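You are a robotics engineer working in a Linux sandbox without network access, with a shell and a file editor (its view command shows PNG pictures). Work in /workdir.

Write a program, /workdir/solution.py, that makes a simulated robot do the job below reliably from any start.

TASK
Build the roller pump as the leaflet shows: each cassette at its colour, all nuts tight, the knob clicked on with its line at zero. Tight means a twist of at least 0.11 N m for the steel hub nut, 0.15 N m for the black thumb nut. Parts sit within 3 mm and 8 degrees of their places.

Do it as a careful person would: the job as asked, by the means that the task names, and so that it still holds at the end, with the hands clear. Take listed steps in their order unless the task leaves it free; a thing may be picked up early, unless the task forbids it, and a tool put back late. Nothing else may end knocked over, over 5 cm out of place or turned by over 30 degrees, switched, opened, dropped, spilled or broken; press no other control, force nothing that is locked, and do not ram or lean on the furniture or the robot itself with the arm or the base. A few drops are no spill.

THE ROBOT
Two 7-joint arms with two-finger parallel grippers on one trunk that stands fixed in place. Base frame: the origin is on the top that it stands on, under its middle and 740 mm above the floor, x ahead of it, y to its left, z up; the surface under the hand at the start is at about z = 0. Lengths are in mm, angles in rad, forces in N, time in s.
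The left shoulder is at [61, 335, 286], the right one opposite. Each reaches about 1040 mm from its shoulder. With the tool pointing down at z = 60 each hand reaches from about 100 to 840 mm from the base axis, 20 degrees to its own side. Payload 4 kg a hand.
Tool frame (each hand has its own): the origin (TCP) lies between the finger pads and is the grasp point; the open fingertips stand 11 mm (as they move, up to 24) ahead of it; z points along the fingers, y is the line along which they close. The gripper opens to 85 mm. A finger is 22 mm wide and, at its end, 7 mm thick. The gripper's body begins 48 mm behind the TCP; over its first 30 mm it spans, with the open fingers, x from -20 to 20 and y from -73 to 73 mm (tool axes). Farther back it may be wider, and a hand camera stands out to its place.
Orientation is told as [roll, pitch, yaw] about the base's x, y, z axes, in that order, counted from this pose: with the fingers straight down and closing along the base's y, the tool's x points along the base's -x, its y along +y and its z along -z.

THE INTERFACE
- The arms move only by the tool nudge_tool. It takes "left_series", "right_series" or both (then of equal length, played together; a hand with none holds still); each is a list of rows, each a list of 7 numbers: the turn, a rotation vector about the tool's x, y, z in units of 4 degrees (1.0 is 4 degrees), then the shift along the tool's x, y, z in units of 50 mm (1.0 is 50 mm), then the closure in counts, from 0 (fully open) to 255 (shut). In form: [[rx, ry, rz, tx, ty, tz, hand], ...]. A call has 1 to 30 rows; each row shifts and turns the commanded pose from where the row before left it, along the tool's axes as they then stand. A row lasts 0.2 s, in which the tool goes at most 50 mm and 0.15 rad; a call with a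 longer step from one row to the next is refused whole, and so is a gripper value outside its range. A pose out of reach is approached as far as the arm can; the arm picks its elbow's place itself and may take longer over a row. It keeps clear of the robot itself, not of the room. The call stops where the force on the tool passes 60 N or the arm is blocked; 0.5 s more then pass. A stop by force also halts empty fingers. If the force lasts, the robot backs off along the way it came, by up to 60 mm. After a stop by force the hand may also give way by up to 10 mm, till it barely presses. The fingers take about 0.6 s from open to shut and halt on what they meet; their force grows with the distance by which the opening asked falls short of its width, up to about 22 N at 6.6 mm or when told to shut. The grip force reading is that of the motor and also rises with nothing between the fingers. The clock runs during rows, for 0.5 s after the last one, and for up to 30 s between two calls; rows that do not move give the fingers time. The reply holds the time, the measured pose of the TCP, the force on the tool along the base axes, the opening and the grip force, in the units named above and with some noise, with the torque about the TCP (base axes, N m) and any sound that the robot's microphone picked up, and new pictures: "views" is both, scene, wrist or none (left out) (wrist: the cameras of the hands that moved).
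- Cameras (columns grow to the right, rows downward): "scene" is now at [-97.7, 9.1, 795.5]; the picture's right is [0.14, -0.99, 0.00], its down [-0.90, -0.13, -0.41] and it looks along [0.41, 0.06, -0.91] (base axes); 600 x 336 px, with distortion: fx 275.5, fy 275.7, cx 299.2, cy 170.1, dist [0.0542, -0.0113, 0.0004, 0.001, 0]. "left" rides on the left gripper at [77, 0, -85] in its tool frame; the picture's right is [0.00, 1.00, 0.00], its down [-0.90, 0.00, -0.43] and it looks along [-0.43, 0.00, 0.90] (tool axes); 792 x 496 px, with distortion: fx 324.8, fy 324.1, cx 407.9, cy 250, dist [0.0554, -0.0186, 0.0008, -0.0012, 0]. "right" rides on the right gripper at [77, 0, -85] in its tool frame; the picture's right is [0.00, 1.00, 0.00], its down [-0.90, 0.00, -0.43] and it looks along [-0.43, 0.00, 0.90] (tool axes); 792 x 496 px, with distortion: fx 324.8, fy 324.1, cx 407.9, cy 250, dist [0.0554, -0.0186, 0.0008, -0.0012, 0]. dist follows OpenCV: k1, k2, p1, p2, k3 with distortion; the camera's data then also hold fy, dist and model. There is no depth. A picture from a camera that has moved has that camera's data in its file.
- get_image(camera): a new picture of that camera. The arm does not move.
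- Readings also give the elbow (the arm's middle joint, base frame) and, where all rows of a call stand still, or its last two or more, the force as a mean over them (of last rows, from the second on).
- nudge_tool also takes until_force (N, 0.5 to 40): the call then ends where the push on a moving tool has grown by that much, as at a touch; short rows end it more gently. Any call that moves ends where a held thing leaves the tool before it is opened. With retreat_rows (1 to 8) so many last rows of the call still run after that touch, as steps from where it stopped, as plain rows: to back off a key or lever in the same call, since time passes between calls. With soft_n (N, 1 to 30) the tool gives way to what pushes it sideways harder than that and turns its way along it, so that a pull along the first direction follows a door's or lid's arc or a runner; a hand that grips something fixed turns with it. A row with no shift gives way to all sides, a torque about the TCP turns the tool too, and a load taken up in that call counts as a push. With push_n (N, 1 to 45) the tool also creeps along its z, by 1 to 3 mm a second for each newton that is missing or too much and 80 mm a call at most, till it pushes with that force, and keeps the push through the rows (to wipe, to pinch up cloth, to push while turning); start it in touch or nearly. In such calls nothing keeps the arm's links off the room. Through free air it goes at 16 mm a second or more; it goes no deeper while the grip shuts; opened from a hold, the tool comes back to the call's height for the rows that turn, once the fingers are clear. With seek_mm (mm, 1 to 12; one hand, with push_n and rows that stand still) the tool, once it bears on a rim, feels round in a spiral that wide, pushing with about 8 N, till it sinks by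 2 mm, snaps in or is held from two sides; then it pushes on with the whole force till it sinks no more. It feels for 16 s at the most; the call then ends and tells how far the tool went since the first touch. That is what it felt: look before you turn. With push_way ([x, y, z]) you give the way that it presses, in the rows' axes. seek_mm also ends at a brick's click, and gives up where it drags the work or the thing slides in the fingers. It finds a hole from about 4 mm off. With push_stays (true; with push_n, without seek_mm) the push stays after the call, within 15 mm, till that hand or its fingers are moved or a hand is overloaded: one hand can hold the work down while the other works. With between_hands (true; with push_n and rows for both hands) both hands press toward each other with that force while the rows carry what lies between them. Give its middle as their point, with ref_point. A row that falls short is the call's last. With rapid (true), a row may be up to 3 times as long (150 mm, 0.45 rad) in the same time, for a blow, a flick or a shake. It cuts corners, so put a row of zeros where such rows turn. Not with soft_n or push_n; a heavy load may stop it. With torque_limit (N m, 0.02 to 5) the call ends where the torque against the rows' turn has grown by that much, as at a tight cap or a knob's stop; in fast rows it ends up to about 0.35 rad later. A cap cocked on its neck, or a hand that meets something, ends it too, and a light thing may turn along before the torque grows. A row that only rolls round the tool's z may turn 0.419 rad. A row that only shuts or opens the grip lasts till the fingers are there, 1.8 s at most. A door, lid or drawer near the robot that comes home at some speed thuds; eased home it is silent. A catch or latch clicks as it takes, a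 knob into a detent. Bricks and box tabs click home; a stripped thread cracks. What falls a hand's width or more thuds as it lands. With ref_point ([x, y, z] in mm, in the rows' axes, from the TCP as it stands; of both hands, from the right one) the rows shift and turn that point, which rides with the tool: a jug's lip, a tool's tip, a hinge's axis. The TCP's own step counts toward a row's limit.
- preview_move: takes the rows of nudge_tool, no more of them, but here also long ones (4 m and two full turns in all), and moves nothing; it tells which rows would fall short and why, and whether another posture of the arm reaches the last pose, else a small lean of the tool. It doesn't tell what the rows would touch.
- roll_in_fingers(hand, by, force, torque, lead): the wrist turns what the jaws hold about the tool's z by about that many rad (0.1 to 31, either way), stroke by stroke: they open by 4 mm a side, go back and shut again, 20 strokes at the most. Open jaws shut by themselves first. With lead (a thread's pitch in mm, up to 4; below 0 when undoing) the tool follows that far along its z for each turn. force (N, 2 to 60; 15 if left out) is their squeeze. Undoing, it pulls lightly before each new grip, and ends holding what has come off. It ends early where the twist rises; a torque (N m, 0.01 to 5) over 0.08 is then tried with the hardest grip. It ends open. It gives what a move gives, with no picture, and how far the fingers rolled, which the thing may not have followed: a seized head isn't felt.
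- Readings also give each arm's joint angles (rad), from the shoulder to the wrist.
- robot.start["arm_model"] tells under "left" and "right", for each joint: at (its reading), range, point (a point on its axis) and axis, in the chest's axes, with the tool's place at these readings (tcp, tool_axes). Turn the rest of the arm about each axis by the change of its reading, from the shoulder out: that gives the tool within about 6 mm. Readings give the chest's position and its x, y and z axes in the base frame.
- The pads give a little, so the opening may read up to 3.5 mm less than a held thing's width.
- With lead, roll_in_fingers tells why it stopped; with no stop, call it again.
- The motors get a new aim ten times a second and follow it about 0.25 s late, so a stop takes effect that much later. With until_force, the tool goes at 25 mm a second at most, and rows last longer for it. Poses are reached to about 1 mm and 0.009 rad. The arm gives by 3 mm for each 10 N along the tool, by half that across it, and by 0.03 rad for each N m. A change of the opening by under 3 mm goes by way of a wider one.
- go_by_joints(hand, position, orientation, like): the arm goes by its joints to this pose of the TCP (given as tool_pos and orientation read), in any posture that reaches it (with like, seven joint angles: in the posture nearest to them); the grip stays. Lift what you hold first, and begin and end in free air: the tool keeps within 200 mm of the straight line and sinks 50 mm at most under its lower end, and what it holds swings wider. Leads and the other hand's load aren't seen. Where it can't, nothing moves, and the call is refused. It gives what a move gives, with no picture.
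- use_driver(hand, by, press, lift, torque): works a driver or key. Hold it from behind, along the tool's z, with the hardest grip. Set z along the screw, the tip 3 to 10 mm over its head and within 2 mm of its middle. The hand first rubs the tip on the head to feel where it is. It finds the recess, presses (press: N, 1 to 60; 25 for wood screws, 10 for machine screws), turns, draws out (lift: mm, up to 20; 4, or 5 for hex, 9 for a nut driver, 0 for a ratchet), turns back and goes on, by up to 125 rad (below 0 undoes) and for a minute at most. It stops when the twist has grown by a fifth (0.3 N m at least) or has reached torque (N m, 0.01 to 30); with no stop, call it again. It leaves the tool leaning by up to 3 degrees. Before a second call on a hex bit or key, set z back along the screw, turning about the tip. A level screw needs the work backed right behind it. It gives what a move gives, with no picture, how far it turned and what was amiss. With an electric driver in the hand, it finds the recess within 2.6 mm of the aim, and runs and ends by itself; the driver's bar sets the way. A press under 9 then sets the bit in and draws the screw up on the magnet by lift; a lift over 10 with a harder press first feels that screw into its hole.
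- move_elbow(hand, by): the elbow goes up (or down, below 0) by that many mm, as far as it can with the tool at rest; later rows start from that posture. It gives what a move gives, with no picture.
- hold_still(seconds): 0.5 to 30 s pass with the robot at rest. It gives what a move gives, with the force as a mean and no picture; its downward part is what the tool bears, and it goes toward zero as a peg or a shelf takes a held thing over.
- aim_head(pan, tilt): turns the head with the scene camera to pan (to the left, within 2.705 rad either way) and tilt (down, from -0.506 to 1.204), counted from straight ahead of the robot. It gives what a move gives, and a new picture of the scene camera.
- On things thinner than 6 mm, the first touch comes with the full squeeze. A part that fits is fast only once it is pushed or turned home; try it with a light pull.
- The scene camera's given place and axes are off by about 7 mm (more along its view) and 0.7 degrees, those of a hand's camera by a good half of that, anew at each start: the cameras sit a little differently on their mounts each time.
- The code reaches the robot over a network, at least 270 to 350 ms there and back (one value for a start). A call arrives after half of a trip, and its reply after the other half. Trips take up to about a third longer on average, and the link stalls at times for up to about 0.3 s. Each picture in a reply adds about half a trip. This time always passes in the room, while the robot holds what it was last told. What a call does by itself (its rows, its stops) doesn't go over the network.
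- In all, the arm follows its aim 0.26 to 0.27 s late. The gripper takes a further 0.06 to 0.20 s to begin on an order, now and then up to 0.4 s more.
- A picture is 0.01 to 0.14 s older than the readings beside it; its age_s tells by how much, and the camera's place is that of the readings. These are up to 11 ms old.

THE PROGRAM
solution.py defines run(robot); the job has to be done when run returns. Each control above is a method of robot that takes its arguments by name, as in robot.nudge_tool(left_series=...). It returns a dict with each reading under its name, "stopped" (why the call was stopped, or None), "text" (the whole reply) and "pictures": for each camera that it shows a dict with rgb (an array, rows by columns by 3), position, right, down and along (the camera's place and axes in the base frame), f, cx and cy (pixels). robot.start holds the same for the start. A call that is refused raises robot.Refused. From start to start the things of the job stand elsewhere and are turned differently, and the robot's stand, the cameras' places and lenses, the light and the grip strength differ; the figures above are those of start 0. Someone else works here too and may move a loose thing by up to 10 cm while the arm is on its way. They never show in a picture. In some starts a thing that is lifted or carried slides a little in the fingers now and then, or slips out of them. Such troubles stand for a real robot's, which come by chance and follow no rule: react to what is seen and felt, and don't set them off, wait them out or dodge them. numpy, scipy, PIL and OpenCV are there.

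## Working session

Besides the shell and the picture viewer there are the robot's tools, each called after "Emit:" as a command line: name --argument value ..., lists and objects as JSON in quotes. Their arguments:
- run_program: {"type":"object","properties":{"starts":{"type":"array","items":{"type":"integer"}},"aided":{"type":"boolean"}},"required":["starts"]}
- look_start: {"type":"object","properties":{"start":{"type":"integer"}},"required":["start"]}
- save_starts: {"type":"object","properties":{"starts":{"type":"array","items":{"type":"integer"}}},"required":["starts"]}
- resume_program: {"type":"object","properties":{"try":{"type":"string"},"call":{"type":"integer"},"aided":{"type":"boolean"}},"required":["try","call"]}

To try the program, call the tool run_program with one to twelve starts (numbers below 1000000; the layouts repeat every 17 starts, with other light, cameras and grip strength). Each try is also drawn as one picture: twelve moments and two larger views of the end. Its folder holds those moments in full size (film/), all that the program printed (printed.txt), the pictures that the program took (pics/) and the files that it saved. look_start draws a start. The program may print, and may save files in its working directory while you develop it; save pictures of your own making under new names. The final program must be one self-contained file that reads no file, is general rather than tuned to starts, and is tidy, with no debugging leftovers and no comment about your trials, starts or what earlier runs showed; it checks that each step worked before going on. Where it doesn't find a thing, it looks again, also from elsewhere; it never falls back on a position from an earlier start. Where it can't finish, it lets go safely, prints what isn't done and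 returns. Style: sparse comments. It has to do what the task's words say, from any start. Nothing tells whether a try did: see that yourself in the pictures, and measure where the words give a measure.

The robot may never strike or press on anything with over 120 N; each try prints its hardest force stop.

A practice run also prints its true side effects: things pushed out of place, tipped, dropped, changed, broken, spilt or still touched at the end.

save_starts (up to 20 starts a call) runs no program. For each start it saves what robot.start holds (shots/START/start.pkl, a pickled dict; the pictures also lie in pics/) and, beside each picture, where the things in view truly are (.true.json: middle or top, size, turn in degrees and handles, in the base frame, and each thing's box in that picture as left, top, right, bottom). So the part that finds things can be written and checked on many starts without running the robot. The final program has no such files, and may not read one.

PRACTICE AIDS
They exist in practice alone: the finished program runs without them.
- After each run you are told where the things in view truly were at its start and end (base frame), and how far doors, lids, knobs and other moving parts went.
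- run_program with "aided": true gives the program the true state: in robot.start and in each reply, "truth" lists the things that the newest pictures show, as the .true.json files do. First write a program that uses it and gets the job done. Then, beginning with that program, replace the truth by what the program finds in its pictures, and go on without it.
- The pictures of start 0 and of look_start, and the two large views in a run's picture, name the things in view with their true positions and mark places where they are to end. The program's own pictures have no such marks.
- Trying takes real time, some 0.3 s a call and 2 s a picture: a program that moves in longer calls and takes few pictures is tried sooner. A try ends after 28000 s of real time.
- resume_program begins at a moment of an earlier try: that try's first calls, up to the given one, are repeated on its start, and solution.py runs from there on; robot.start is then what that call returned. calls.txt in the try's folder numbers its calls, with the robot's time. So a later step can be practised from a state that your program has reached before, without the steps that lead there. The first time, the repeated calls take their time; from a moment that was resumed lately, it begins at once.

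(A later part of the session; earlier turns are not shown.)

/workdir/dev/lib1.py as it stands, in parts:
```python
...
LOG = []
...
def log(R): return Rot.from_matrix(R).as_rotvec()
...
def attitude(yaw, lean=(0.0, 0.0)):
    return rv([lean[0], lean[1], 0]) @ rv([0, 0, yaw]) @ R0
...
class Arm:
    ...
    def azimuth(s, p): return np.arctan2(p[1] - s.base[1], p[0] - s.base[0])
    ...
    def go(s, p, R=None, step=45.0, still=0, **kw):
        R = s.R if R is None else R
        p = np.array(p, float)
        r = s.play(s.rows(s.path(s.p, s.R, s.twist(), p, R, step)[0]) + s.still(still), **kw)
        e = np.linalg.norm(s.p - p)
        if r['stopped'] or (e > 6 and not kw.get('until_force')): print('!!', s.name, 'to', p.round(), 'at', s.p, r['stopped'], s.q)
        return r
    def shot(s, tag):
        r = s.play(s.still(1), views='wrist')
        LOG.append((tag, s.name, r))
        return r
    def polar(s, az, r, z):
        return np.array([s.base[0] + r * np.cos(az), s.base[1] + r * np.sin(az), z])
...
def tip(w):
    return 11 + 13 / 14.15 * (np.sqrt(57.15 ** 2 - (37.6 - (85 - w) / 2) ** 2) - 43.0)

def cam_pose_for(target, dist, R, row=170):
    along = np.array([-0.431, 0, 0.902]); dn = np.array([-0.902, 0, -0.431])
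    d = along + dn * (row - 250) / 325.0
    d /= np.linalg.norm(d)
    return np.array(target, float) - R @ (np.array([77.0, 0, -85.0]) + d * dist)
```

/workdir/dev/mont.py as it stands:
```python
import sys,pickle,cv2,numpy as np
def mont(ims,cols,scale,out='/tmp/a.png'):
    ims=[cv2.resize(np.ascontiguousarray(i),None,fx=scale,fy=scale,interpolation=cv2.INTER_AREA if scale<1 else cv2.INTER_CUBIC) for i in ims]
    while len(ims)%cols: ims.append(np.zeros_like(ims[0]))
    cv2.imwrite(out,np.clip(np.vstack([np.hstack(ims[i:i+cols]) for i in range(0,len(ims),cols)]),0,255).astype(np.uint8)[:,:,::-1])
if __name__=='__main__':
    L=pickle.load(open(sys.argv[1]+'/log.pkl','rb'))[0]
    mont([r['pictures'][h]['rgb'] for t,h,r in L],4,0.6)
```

Emit:
run_program --starts '[0]' --aided true

```text
start 0: the program ran to its end; ended at 512 s after 248 calls; force stops 0; side effects: none; picture: runs/006_start0/film.png
truly, at the start (base frame, mm): pump rotor middle [334.0, 426.0, 16.0], turned -30.0 degrees; pump roller middle [223.0, 76.0, 9.0], turned -108.0 degrees; pump roller middle [132.0, 201.0, 9.0], turned -133.0 degrees; pump roller middle [329.0, 203.0, 9.0], turned 66.0 degrees; pump roller middle [285.0, 273.0, 9.0], turned -23.0 degrees; rotor plate middle [485.0, 399.0, 7.0], turned 79.0 degrees; blue hose cassette middle [162.0, -47.0, 18.0], turned 67.0 degrees; orange hose cassette middle [81.0, -200.0, 18.0], turned 23.0 degrees; pump guard middle [325.0, -185.0, 16.0], turned -72.0 degrees; steel hub nut middle [390.0, 249.0, 7.0], turned 104.0 degrees; black thumb nut middle [347.0, -297.0, 7.0], turned -173.0 degrees; black thumb nut middle [439.0, -360.0, 7.0], turned -42.0 degrees; speed knob middle [507.0, 288.0, 9.0], turned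 -46.0 degrees; pump drive middle [323.0, 0.0, 54.0], turned -90.0 degrees; leaflet middle [566.0, -59.0, 133.0], turned -94.0 degrees; guard rest middle [325.0, -185.0, 7.0], turned -72.0 degrees
truly, at the end (base frame, mm): pump rotor middle [334.0, 428.0, 16.0], turned -31.0 degrees; pump roller middle [223.0, 76.0, 9.0], turned -108.0 degrees; pump roller middle [132.0, 201.0, 9.0], turned -133.0 degrees; pump roller middle [329.0, 203.0, 9.0], turned 66.0 degrees; pump roller middle [286.0, 274.0, 9.0], turned -20.0 degrees; rotor plate middle [484.0, 399.0, 7.0], turned 78.0 degrees; blue hose cassette middle [163.0, -45.0, 18.0], turned 67.0 degrees; orange hose cassette middle [81.0, -200.0, 18.0], turned 23.0 degrees; pump guard middle [326.0, -185.0, 16.0], turned -72.0 degrees; steel hub nut middle [389.0, 246.0, 7.0], turned 103.0 degrees; black thumb nut middle [347.0, -297.0, 7.0], turned -173.0 degrees; black thumb nut middle [439.0, -360.0, 7.0], turned -42.0 degrees; speed knob middle [508.0, 287.0, 9.0], turned -46.0 degrees; pump drive middle [323.0, 0.0, 54.0], turned -90.0 degrees; guard rest middle [321.0, -172.0, 7.0], turned -72.0 degrees; leaflet middle [566.0, -59.0, 133.0], turned -94.0 degrees
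29.7 330.8  19.8] [0.09 0.01 0.2 ]
!! left to [330. 330.  19.] at [330.9 330.1  23.8] stopped in row 7 (left hand): the force on the tool changed by as much as was asked; the commanded pose now lies on the row's line, as far along as the tool got [-0.051  0.555 -0.054  2.428  0.155  0.161 -1.719]
touch 25 25.3 23.5 [330.9 330.1  23.8] [ 0.5 -1.2  0.8] stopped in row 7 (left hand): the force on the tool changed by as much as was asked; the commanded pose now lies on the row's line, as far along as the tool got
   after [329.7 329.7  23.8] [-0.06 -0.08  0.19]
!! left to [330. 330.  19.] at [330.3 329.8  24.4] stopped in row 7 (left hand): the force on the tool changed by as much as was asked; the commanded pose now lies on the row's line, as far along as the tool got [-0.047  0.553 -0.051  2.429  0.147  0.159 -1.712]
touch 14 14.4 24.0 [330.3 329.8  24.4] [ 0.6 -0.4  0.8] stopped in row 7 (left hand): the force on the tool changed by as much as was asked; the commanded pose now lies on the row's line, as far along as the tool got
   after [330.2 329.8  24.4] [0.23 0.02 0.26]
!! left to [330. 330.  19.] at [331.6 329.4  24. ] stopped in row 7 (left hand): the force on the tool changed by as much as was asked; the commanded pose now lies on the row's line, as far along as the tool got [-0.044  0.555 -0.047  2.426  0.136  0.162 -1.702]
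touch 0 0.1 23.8 [331.6 329.4  24. ] [-0.5 -0.6  0.4] stopped in row 7 (left hand): the force on the tool changed by as much as was asked; the commanded pose now lies on the row's line, as far along as the tool got
   after [331.6 330.3  24. ] [-0.2  -0.13  0.18]
rotor settle 5 [333.9 425.5  21. ] after [334.  425.6  21.1] w 56.4 21.5 [-0.19  0.19  0.07]
  weight [-0.3  -0.23 -0.58] 56.4
plate settle 5 [484.1 399.3  29.9] after [484.2 399.3  30.1] w 22.1 22.0 [0.06 0.03 0.26]
  weight [-0.01  0.13 -0.11] 22.1
roller settle 5 [284.5 272.6  28.9] after [284.5 272.6  28.9] w 14.7 22.0 [0.02 0.16 0.09]
  weight [-0.17 -0.14 -0.06] 14.7
hub settle 2 [389.9 249.1  26.3] after [389.9 249.1  26.3] w 23.9 21.2 [0.23 0.03 0.18]
  weight [ 0.1  -0.11 -0.14] 23.9
knob settle 5 [507.3 288.3  27.9] after [507.3 288.4  27.9] w 26.1 21.8 [-0.04  0.37  0.32]
  weight [-0.06 -0.02 -0.12] 26.1
guard settle 5 [ 324.4 -184.5   31.7] after [ 324.6 -184.5   31.8] w 49.8 22.4 [-0.01  0.07  0.36]
  weight [ 0.05 -0.11 -0.08] 49.8
blue settle 5 [167.3 -33.8  36.1] after [168.1 -34.2  36.9] w 51.8 21.8 [ 0.   -0.07  0.31]
  weight [ 0.26  0.23 -0.77] 51.8
```

```bash
cd /workdir/runs; cut -c1-260 $(ls -d 0*_start0 | tail -1)/printed.txt | head -30
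```

```text
!! left to [330. 330.   6.] at [330.2 328.5  10.7] stopped in row 9 (left hand): the force on the tool changed by as much as was asked; the commanded pose now lies on the row's line, as far along as the tool got [-0.021  0.602 -0.031  2.436  0.183  0.105 -1.75
touch 85 85.1 11.0 [330.2 328.5  10.7] [0.5 0.3 0.7] stopped in row 9 (left hand): the force on the tool changed by as much as was asked; the commanded pose now lies on the row's line, as far along as the tool got
   after [330.2 328.5  10.8] [-0.11 -0.1   0.51]
!! left to [330. 330.  15.] at [329.6 330.8  19.8] stopped in row 8 (left hand): the force on the tool changed by as much as was asked; the commanded pose now lies on the row's line, as far along as the tool got [-0.049  0.569 -0.051  2.433  0.168  0.141 -1.72
touch 56 56.6 19.5 [329.6 330.8  19.8] [0.3 0.2 0.1] stopped in row 8 (left hand): the force on the tool changed by as much as was asked; the commanded pose now lies on the row's line, as far along as the tool got
   after [329.7 330.8  19.8] [0.09 0.01 0.2 ]
!! left to [330. 330.  19.] at [330.9 330.1  23.8] stopped in row 7 (left hand): the force on the tool changed by as much as was asked; the commanded pose now lies on the row's line, as far along as the tool got [-0.051  0.555 -0.054  2.428  0.155  0.161 -1.71
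touch 25 25.3 23.5 [330.9 330.1  23.8] [ 0.5 -1.2  0.8] stopped in row 7 (left hand): the force on the tool changed by as much as was asked; the commanded pose now lies on the row's line, as far along as the tool got
   after [329.7 329.7  23.8] [-0.06 -0.08  0.19]
!! left to [330. 330.  19.] at [330.3 329.8  24.4] stopped in row 7 (left hand): the force on the tool changed by as much as was asked; the commanded pose now lies on the row's line, as far along as the tool got [-0.047  0.553 -0.051  2.429  0.147  0.159 -1.71
touch 14 14.4 24.0 [330.3 329.8  24.4] [ 0.6 -0.4  0.8] stopped in row 7 (left hand): the force on the tool changed by as much as was asked; the commanded pose now lies on the row's line, as far along as the tool got
   after [330.2 329.8  24.4] [0.23 0.02 0.26]
!! left to [330. 330.  19.] at [331.6 329.4  24. ] stopped in row 7 (left hand): the force on the tool changed by as much as was asked; the commanded pose now lies on the row's line, as far along as the tool got [-0.044  0.555 -0.047  2.426  0.136  0.162 -1.70
touch 0 0.1 23.8 [331.6 329.4  24. ] [-0.5 -0.6  0.4] stopped in row 7 (left hand): the force on the tool changed by as much as was asked; the commanded pose now lies on the row's line, as far along as the tool got
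   after [331.6 330.3  24. ] [-0.2  -0.13  0.18]
rotor settle 5 [333.9 425.5  21. ] after [334.  425.6  21.1] w 56.4 21.5 [-0.19  0.19  0.07]
  weight [-0.3  -0.23 -0.58] 56.4
plate settle 5 [484.1 399.3  29.9] after [484.2 399.3  30.1] w 22.1 22.0 [0.06 0.03 0.26]
  weight [-0.01  0.13 -0.11] 22.1
roller settle 5 [284.5 272.6  28.9] after [284.5 272.6  28.9] w 14.7 22.0 [0.02 0.16 0.09]
  weight [-0.17 -0.14 -0.06] 14.7
hub settle 2 [389.9 249.1  26.3] after [389.9 249.1  26.3] w 23.9 21.2 [0.23 0.03 0.18]
  weight [ 0.1  -0.11 -0.14] 23.9
knob settle 5 [507.3 288.3  27.9] after [507.3 288.4  27.9] w 26.1 21.8 [-0.04  0.37  0.32]
  weight [-0.06 -0.02 -0.12] 26.1
guard settle 5 [ 324.4 -184.5   31.7] after [ 324.6 -184.5   31.8] w 49.8 22.4 [-0.01  0.07  0.36]
  weight [ 0.05 -0.11 -0.08] 49.8
blue settle 5 [167.3 -33.8  36.1] after [168.1 -34.2  36.9] w 51.8 21.8 [ 0.   -0.07  0.31]
  weight [ 0.26  0.23 -0.77] 51.8
```

```bash
cd /workdir/dev
python3 - <<'E'
from mont import *
L=pickle.load(open('../runs/006_start0/log.pkl','rb'))[0]
U=[r['pictures'][h]['rgb'] for t,h,r in L if 'under' in t]
mont([u[10:270,260:560] for u in U[::2]]+[U[-1][10:270,260:560]],4,1.6)
E
grep -c '!!' ../runs/006_start0/printed.txt
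```

```text
5
```

View /tmp/a.png

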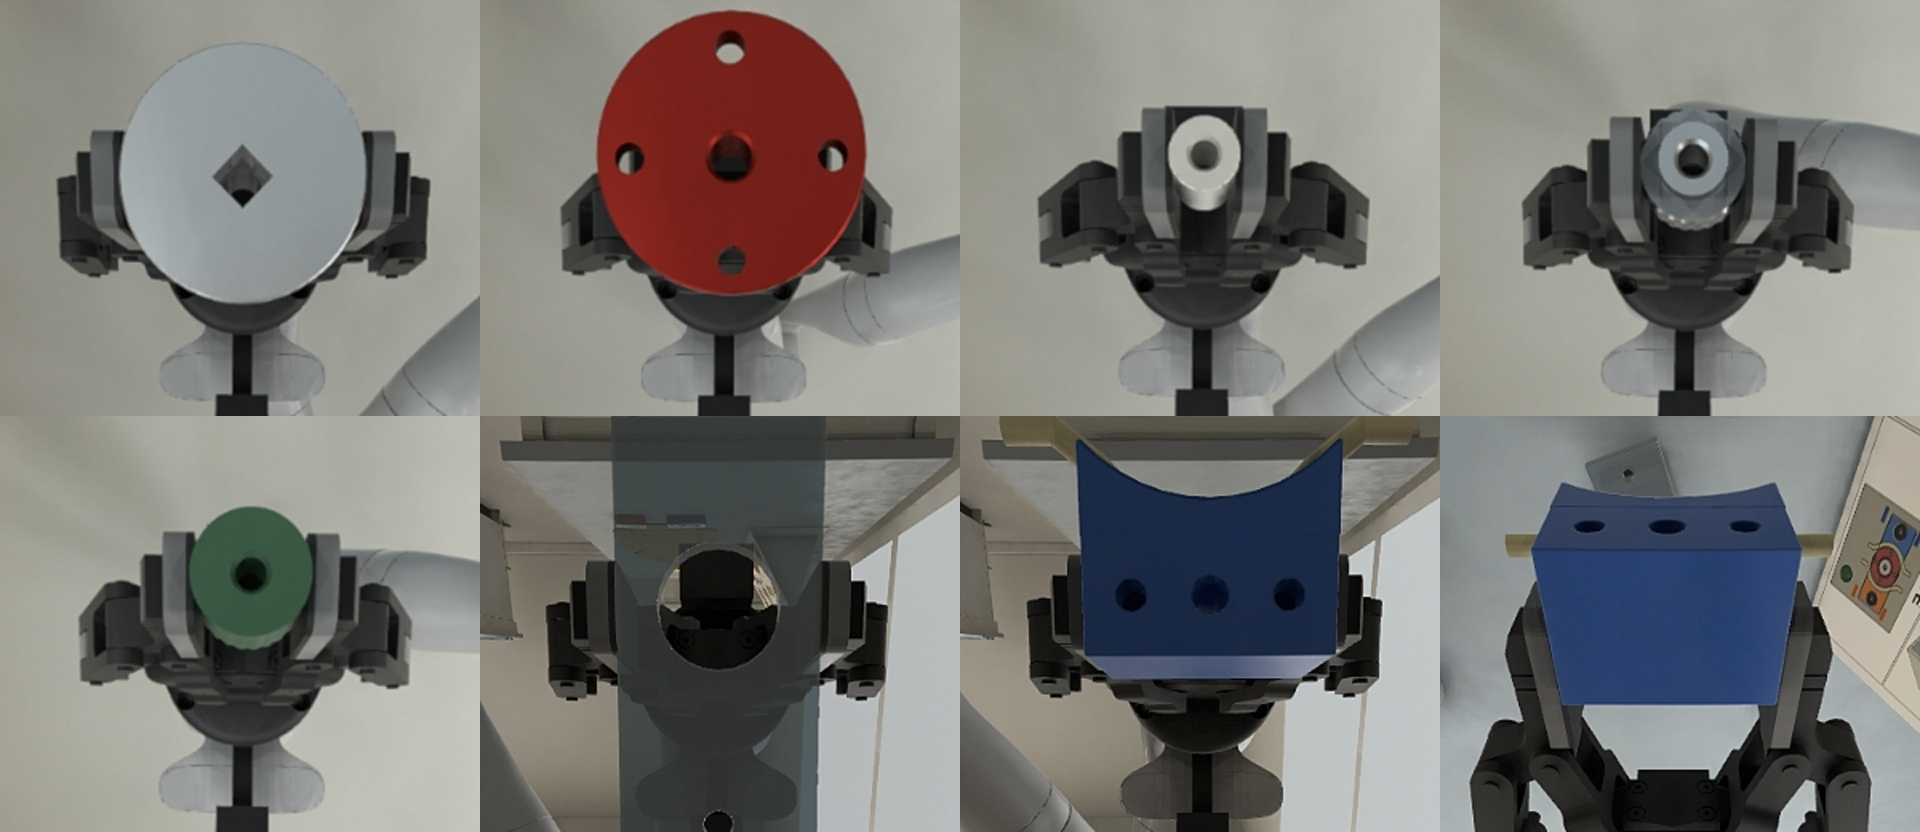

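```bash
cd /workdir/dev; python3 - <<'E'
from mont import *
L=pickle.load(open('../runs/006_start0/log.pkl','rb'))[0]
U=[r['pictures'][h]['rgb'][150:496,230:590] for t,h,r in L if 'held' in t]
U+=[r['pictures'][h]['rgb'][100:446,230:590] for t,h,r in L if 'guard low' in t]
mont(U,4,1.3)
U=[r['pictures'][h]['rgb'] for t,h,r in L if t in('guard under','blue hover','blue lean')]
mont(U[1:],3,0.8,'/tmp/b.png')
E
```

```text
(no output)
```

View /tmp/a.png

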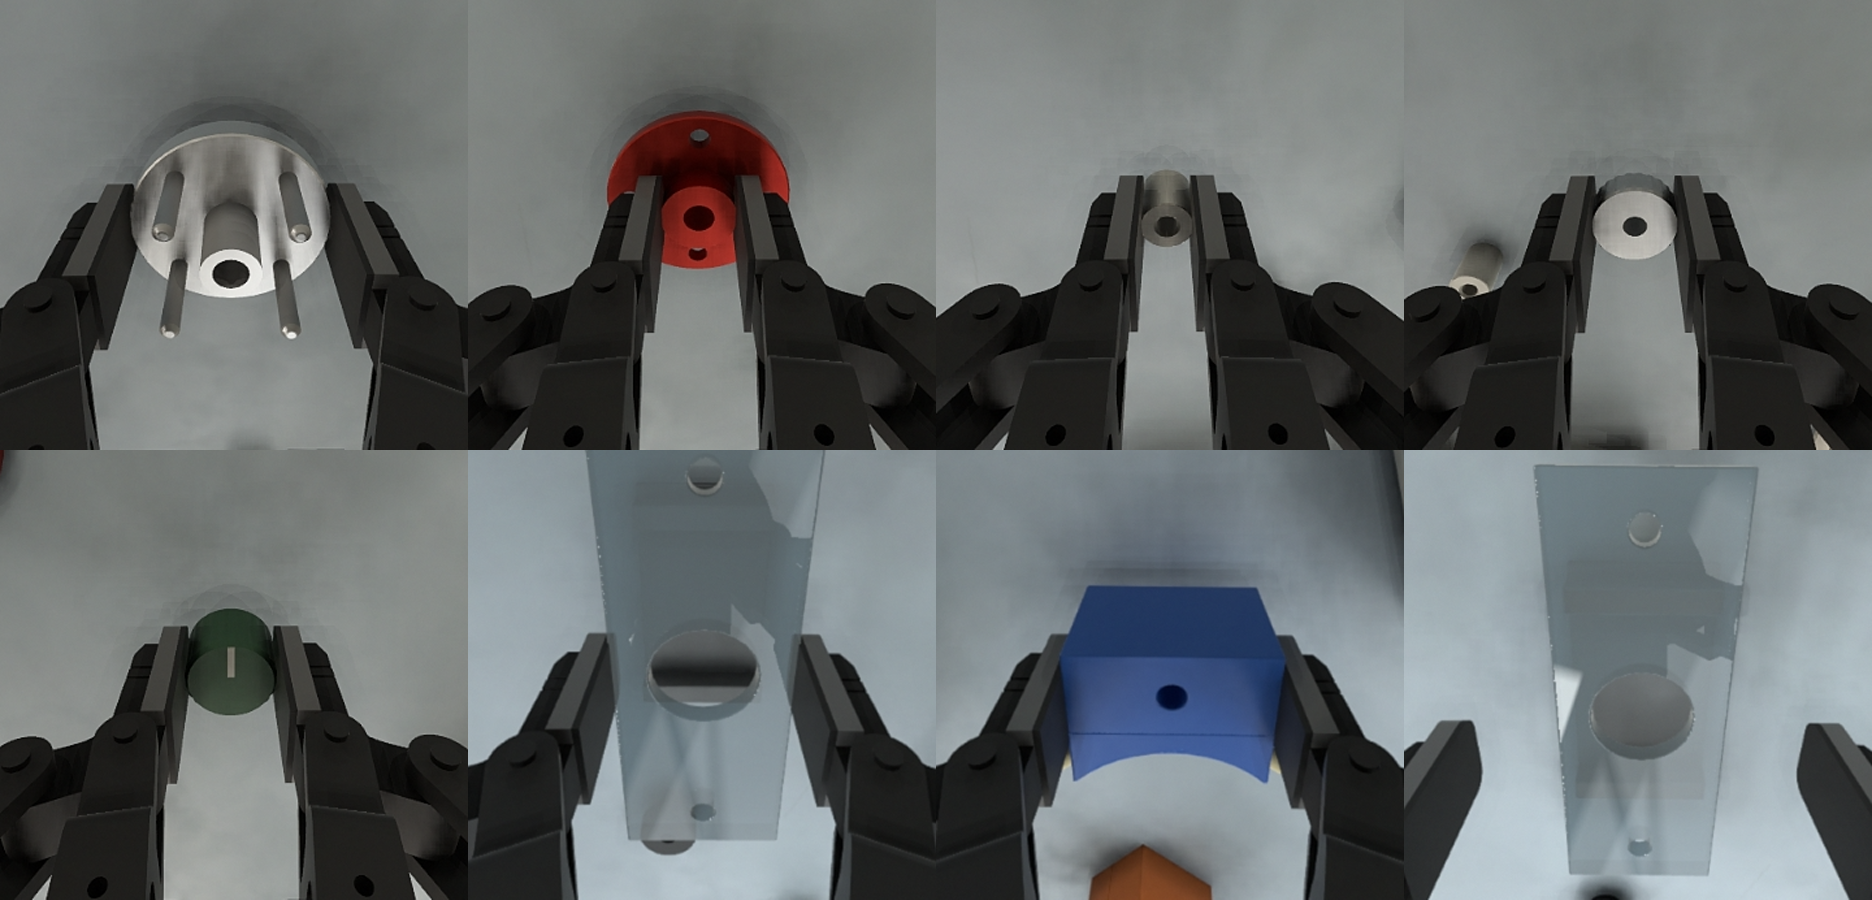

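View /tmp/b.png

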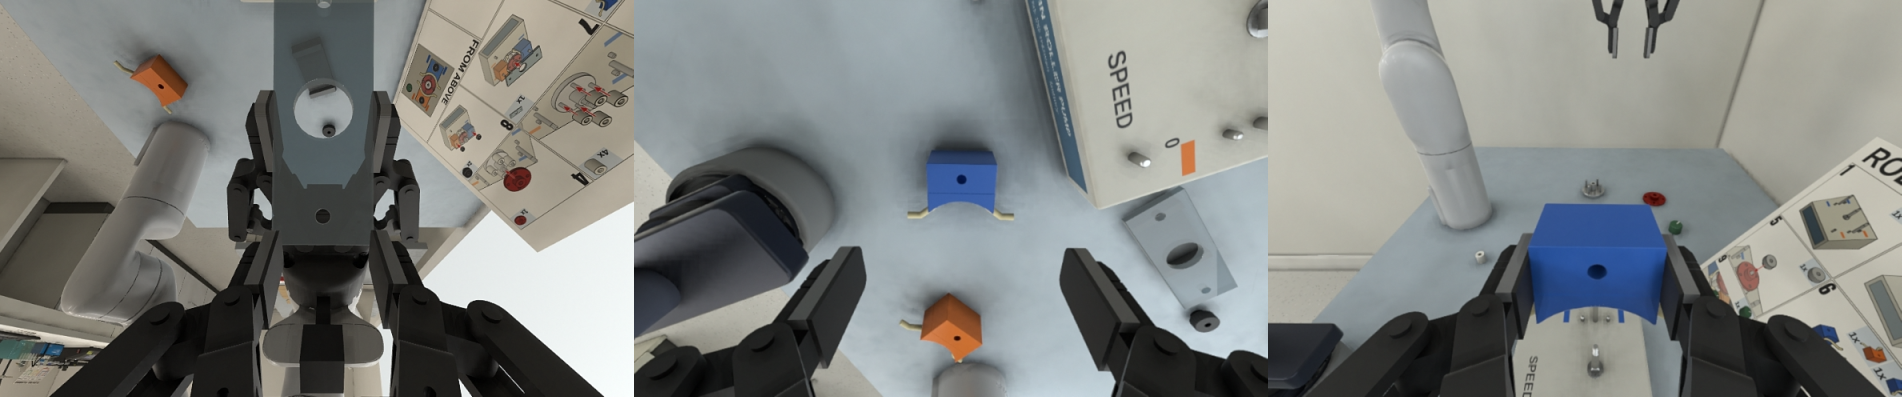

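```bash
cd /workdir/dev && cat > ex5.py <<'E'

def run(robot):
    L, R = Arm(robot, 'left'), Arm(robot, 'right')
    things = {}
    def note(r):
        for t in r['truth']: things[(t['name'], tuple(t['centre']))] = t
    note(robot.start)
    d = [t for t in things.values() if t['name'] == 'pump drive'][0]['centre']
    def look(a, az, rad, tw):
        az, tw = np.radians([az, tw])
        a.go(a.polar(az, rad, 315), attitude(az - tw))
        note(a.shot('survey'))
    for a in (L, R):
        if a.p[2] < 310: a.go([a.p[0] - 20, a.p[1], 320], attitude(0))
    look(L, -10, 420, 30)
    look(L, -60, 270, 180)
    look(L, 0, 290, 180)
    look(R, -10, 400, 30)
    look(R, -45, 290, 180)
    look(R, 10, 290, 180)
    look(R, 60, 270, 180)
    for a in (R, L):
        tgt = np.array([d[0] + 14, d[1], 60.0])
        for i, tw in enumerate((250, 160, 70)):
            A = attitude(a.azimuth(tgt) - np.radians(tw))
            p = cam_pose_for(tgt, 180, A, 160)
            if i == 0: a.go([p[0] - 30, p[1], 300], attitude(a.azimuth(tgt) - np.radians(210)))
            a.go(p, A, still=1); a.shot('cal')
        if a is R:
            a.go(a.p + [-20, 0, 150]); a.go(a.polar(-0.3, 330, 320), attitude(-np.pi / 2))
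    print(len(things))
    pickle.dump((LOG, list(things.values()), robot.start), open('log.pkl', 'wb'))
E
cat lib1.py ex5.py > ../solution.py
```

```text
(no output)
```

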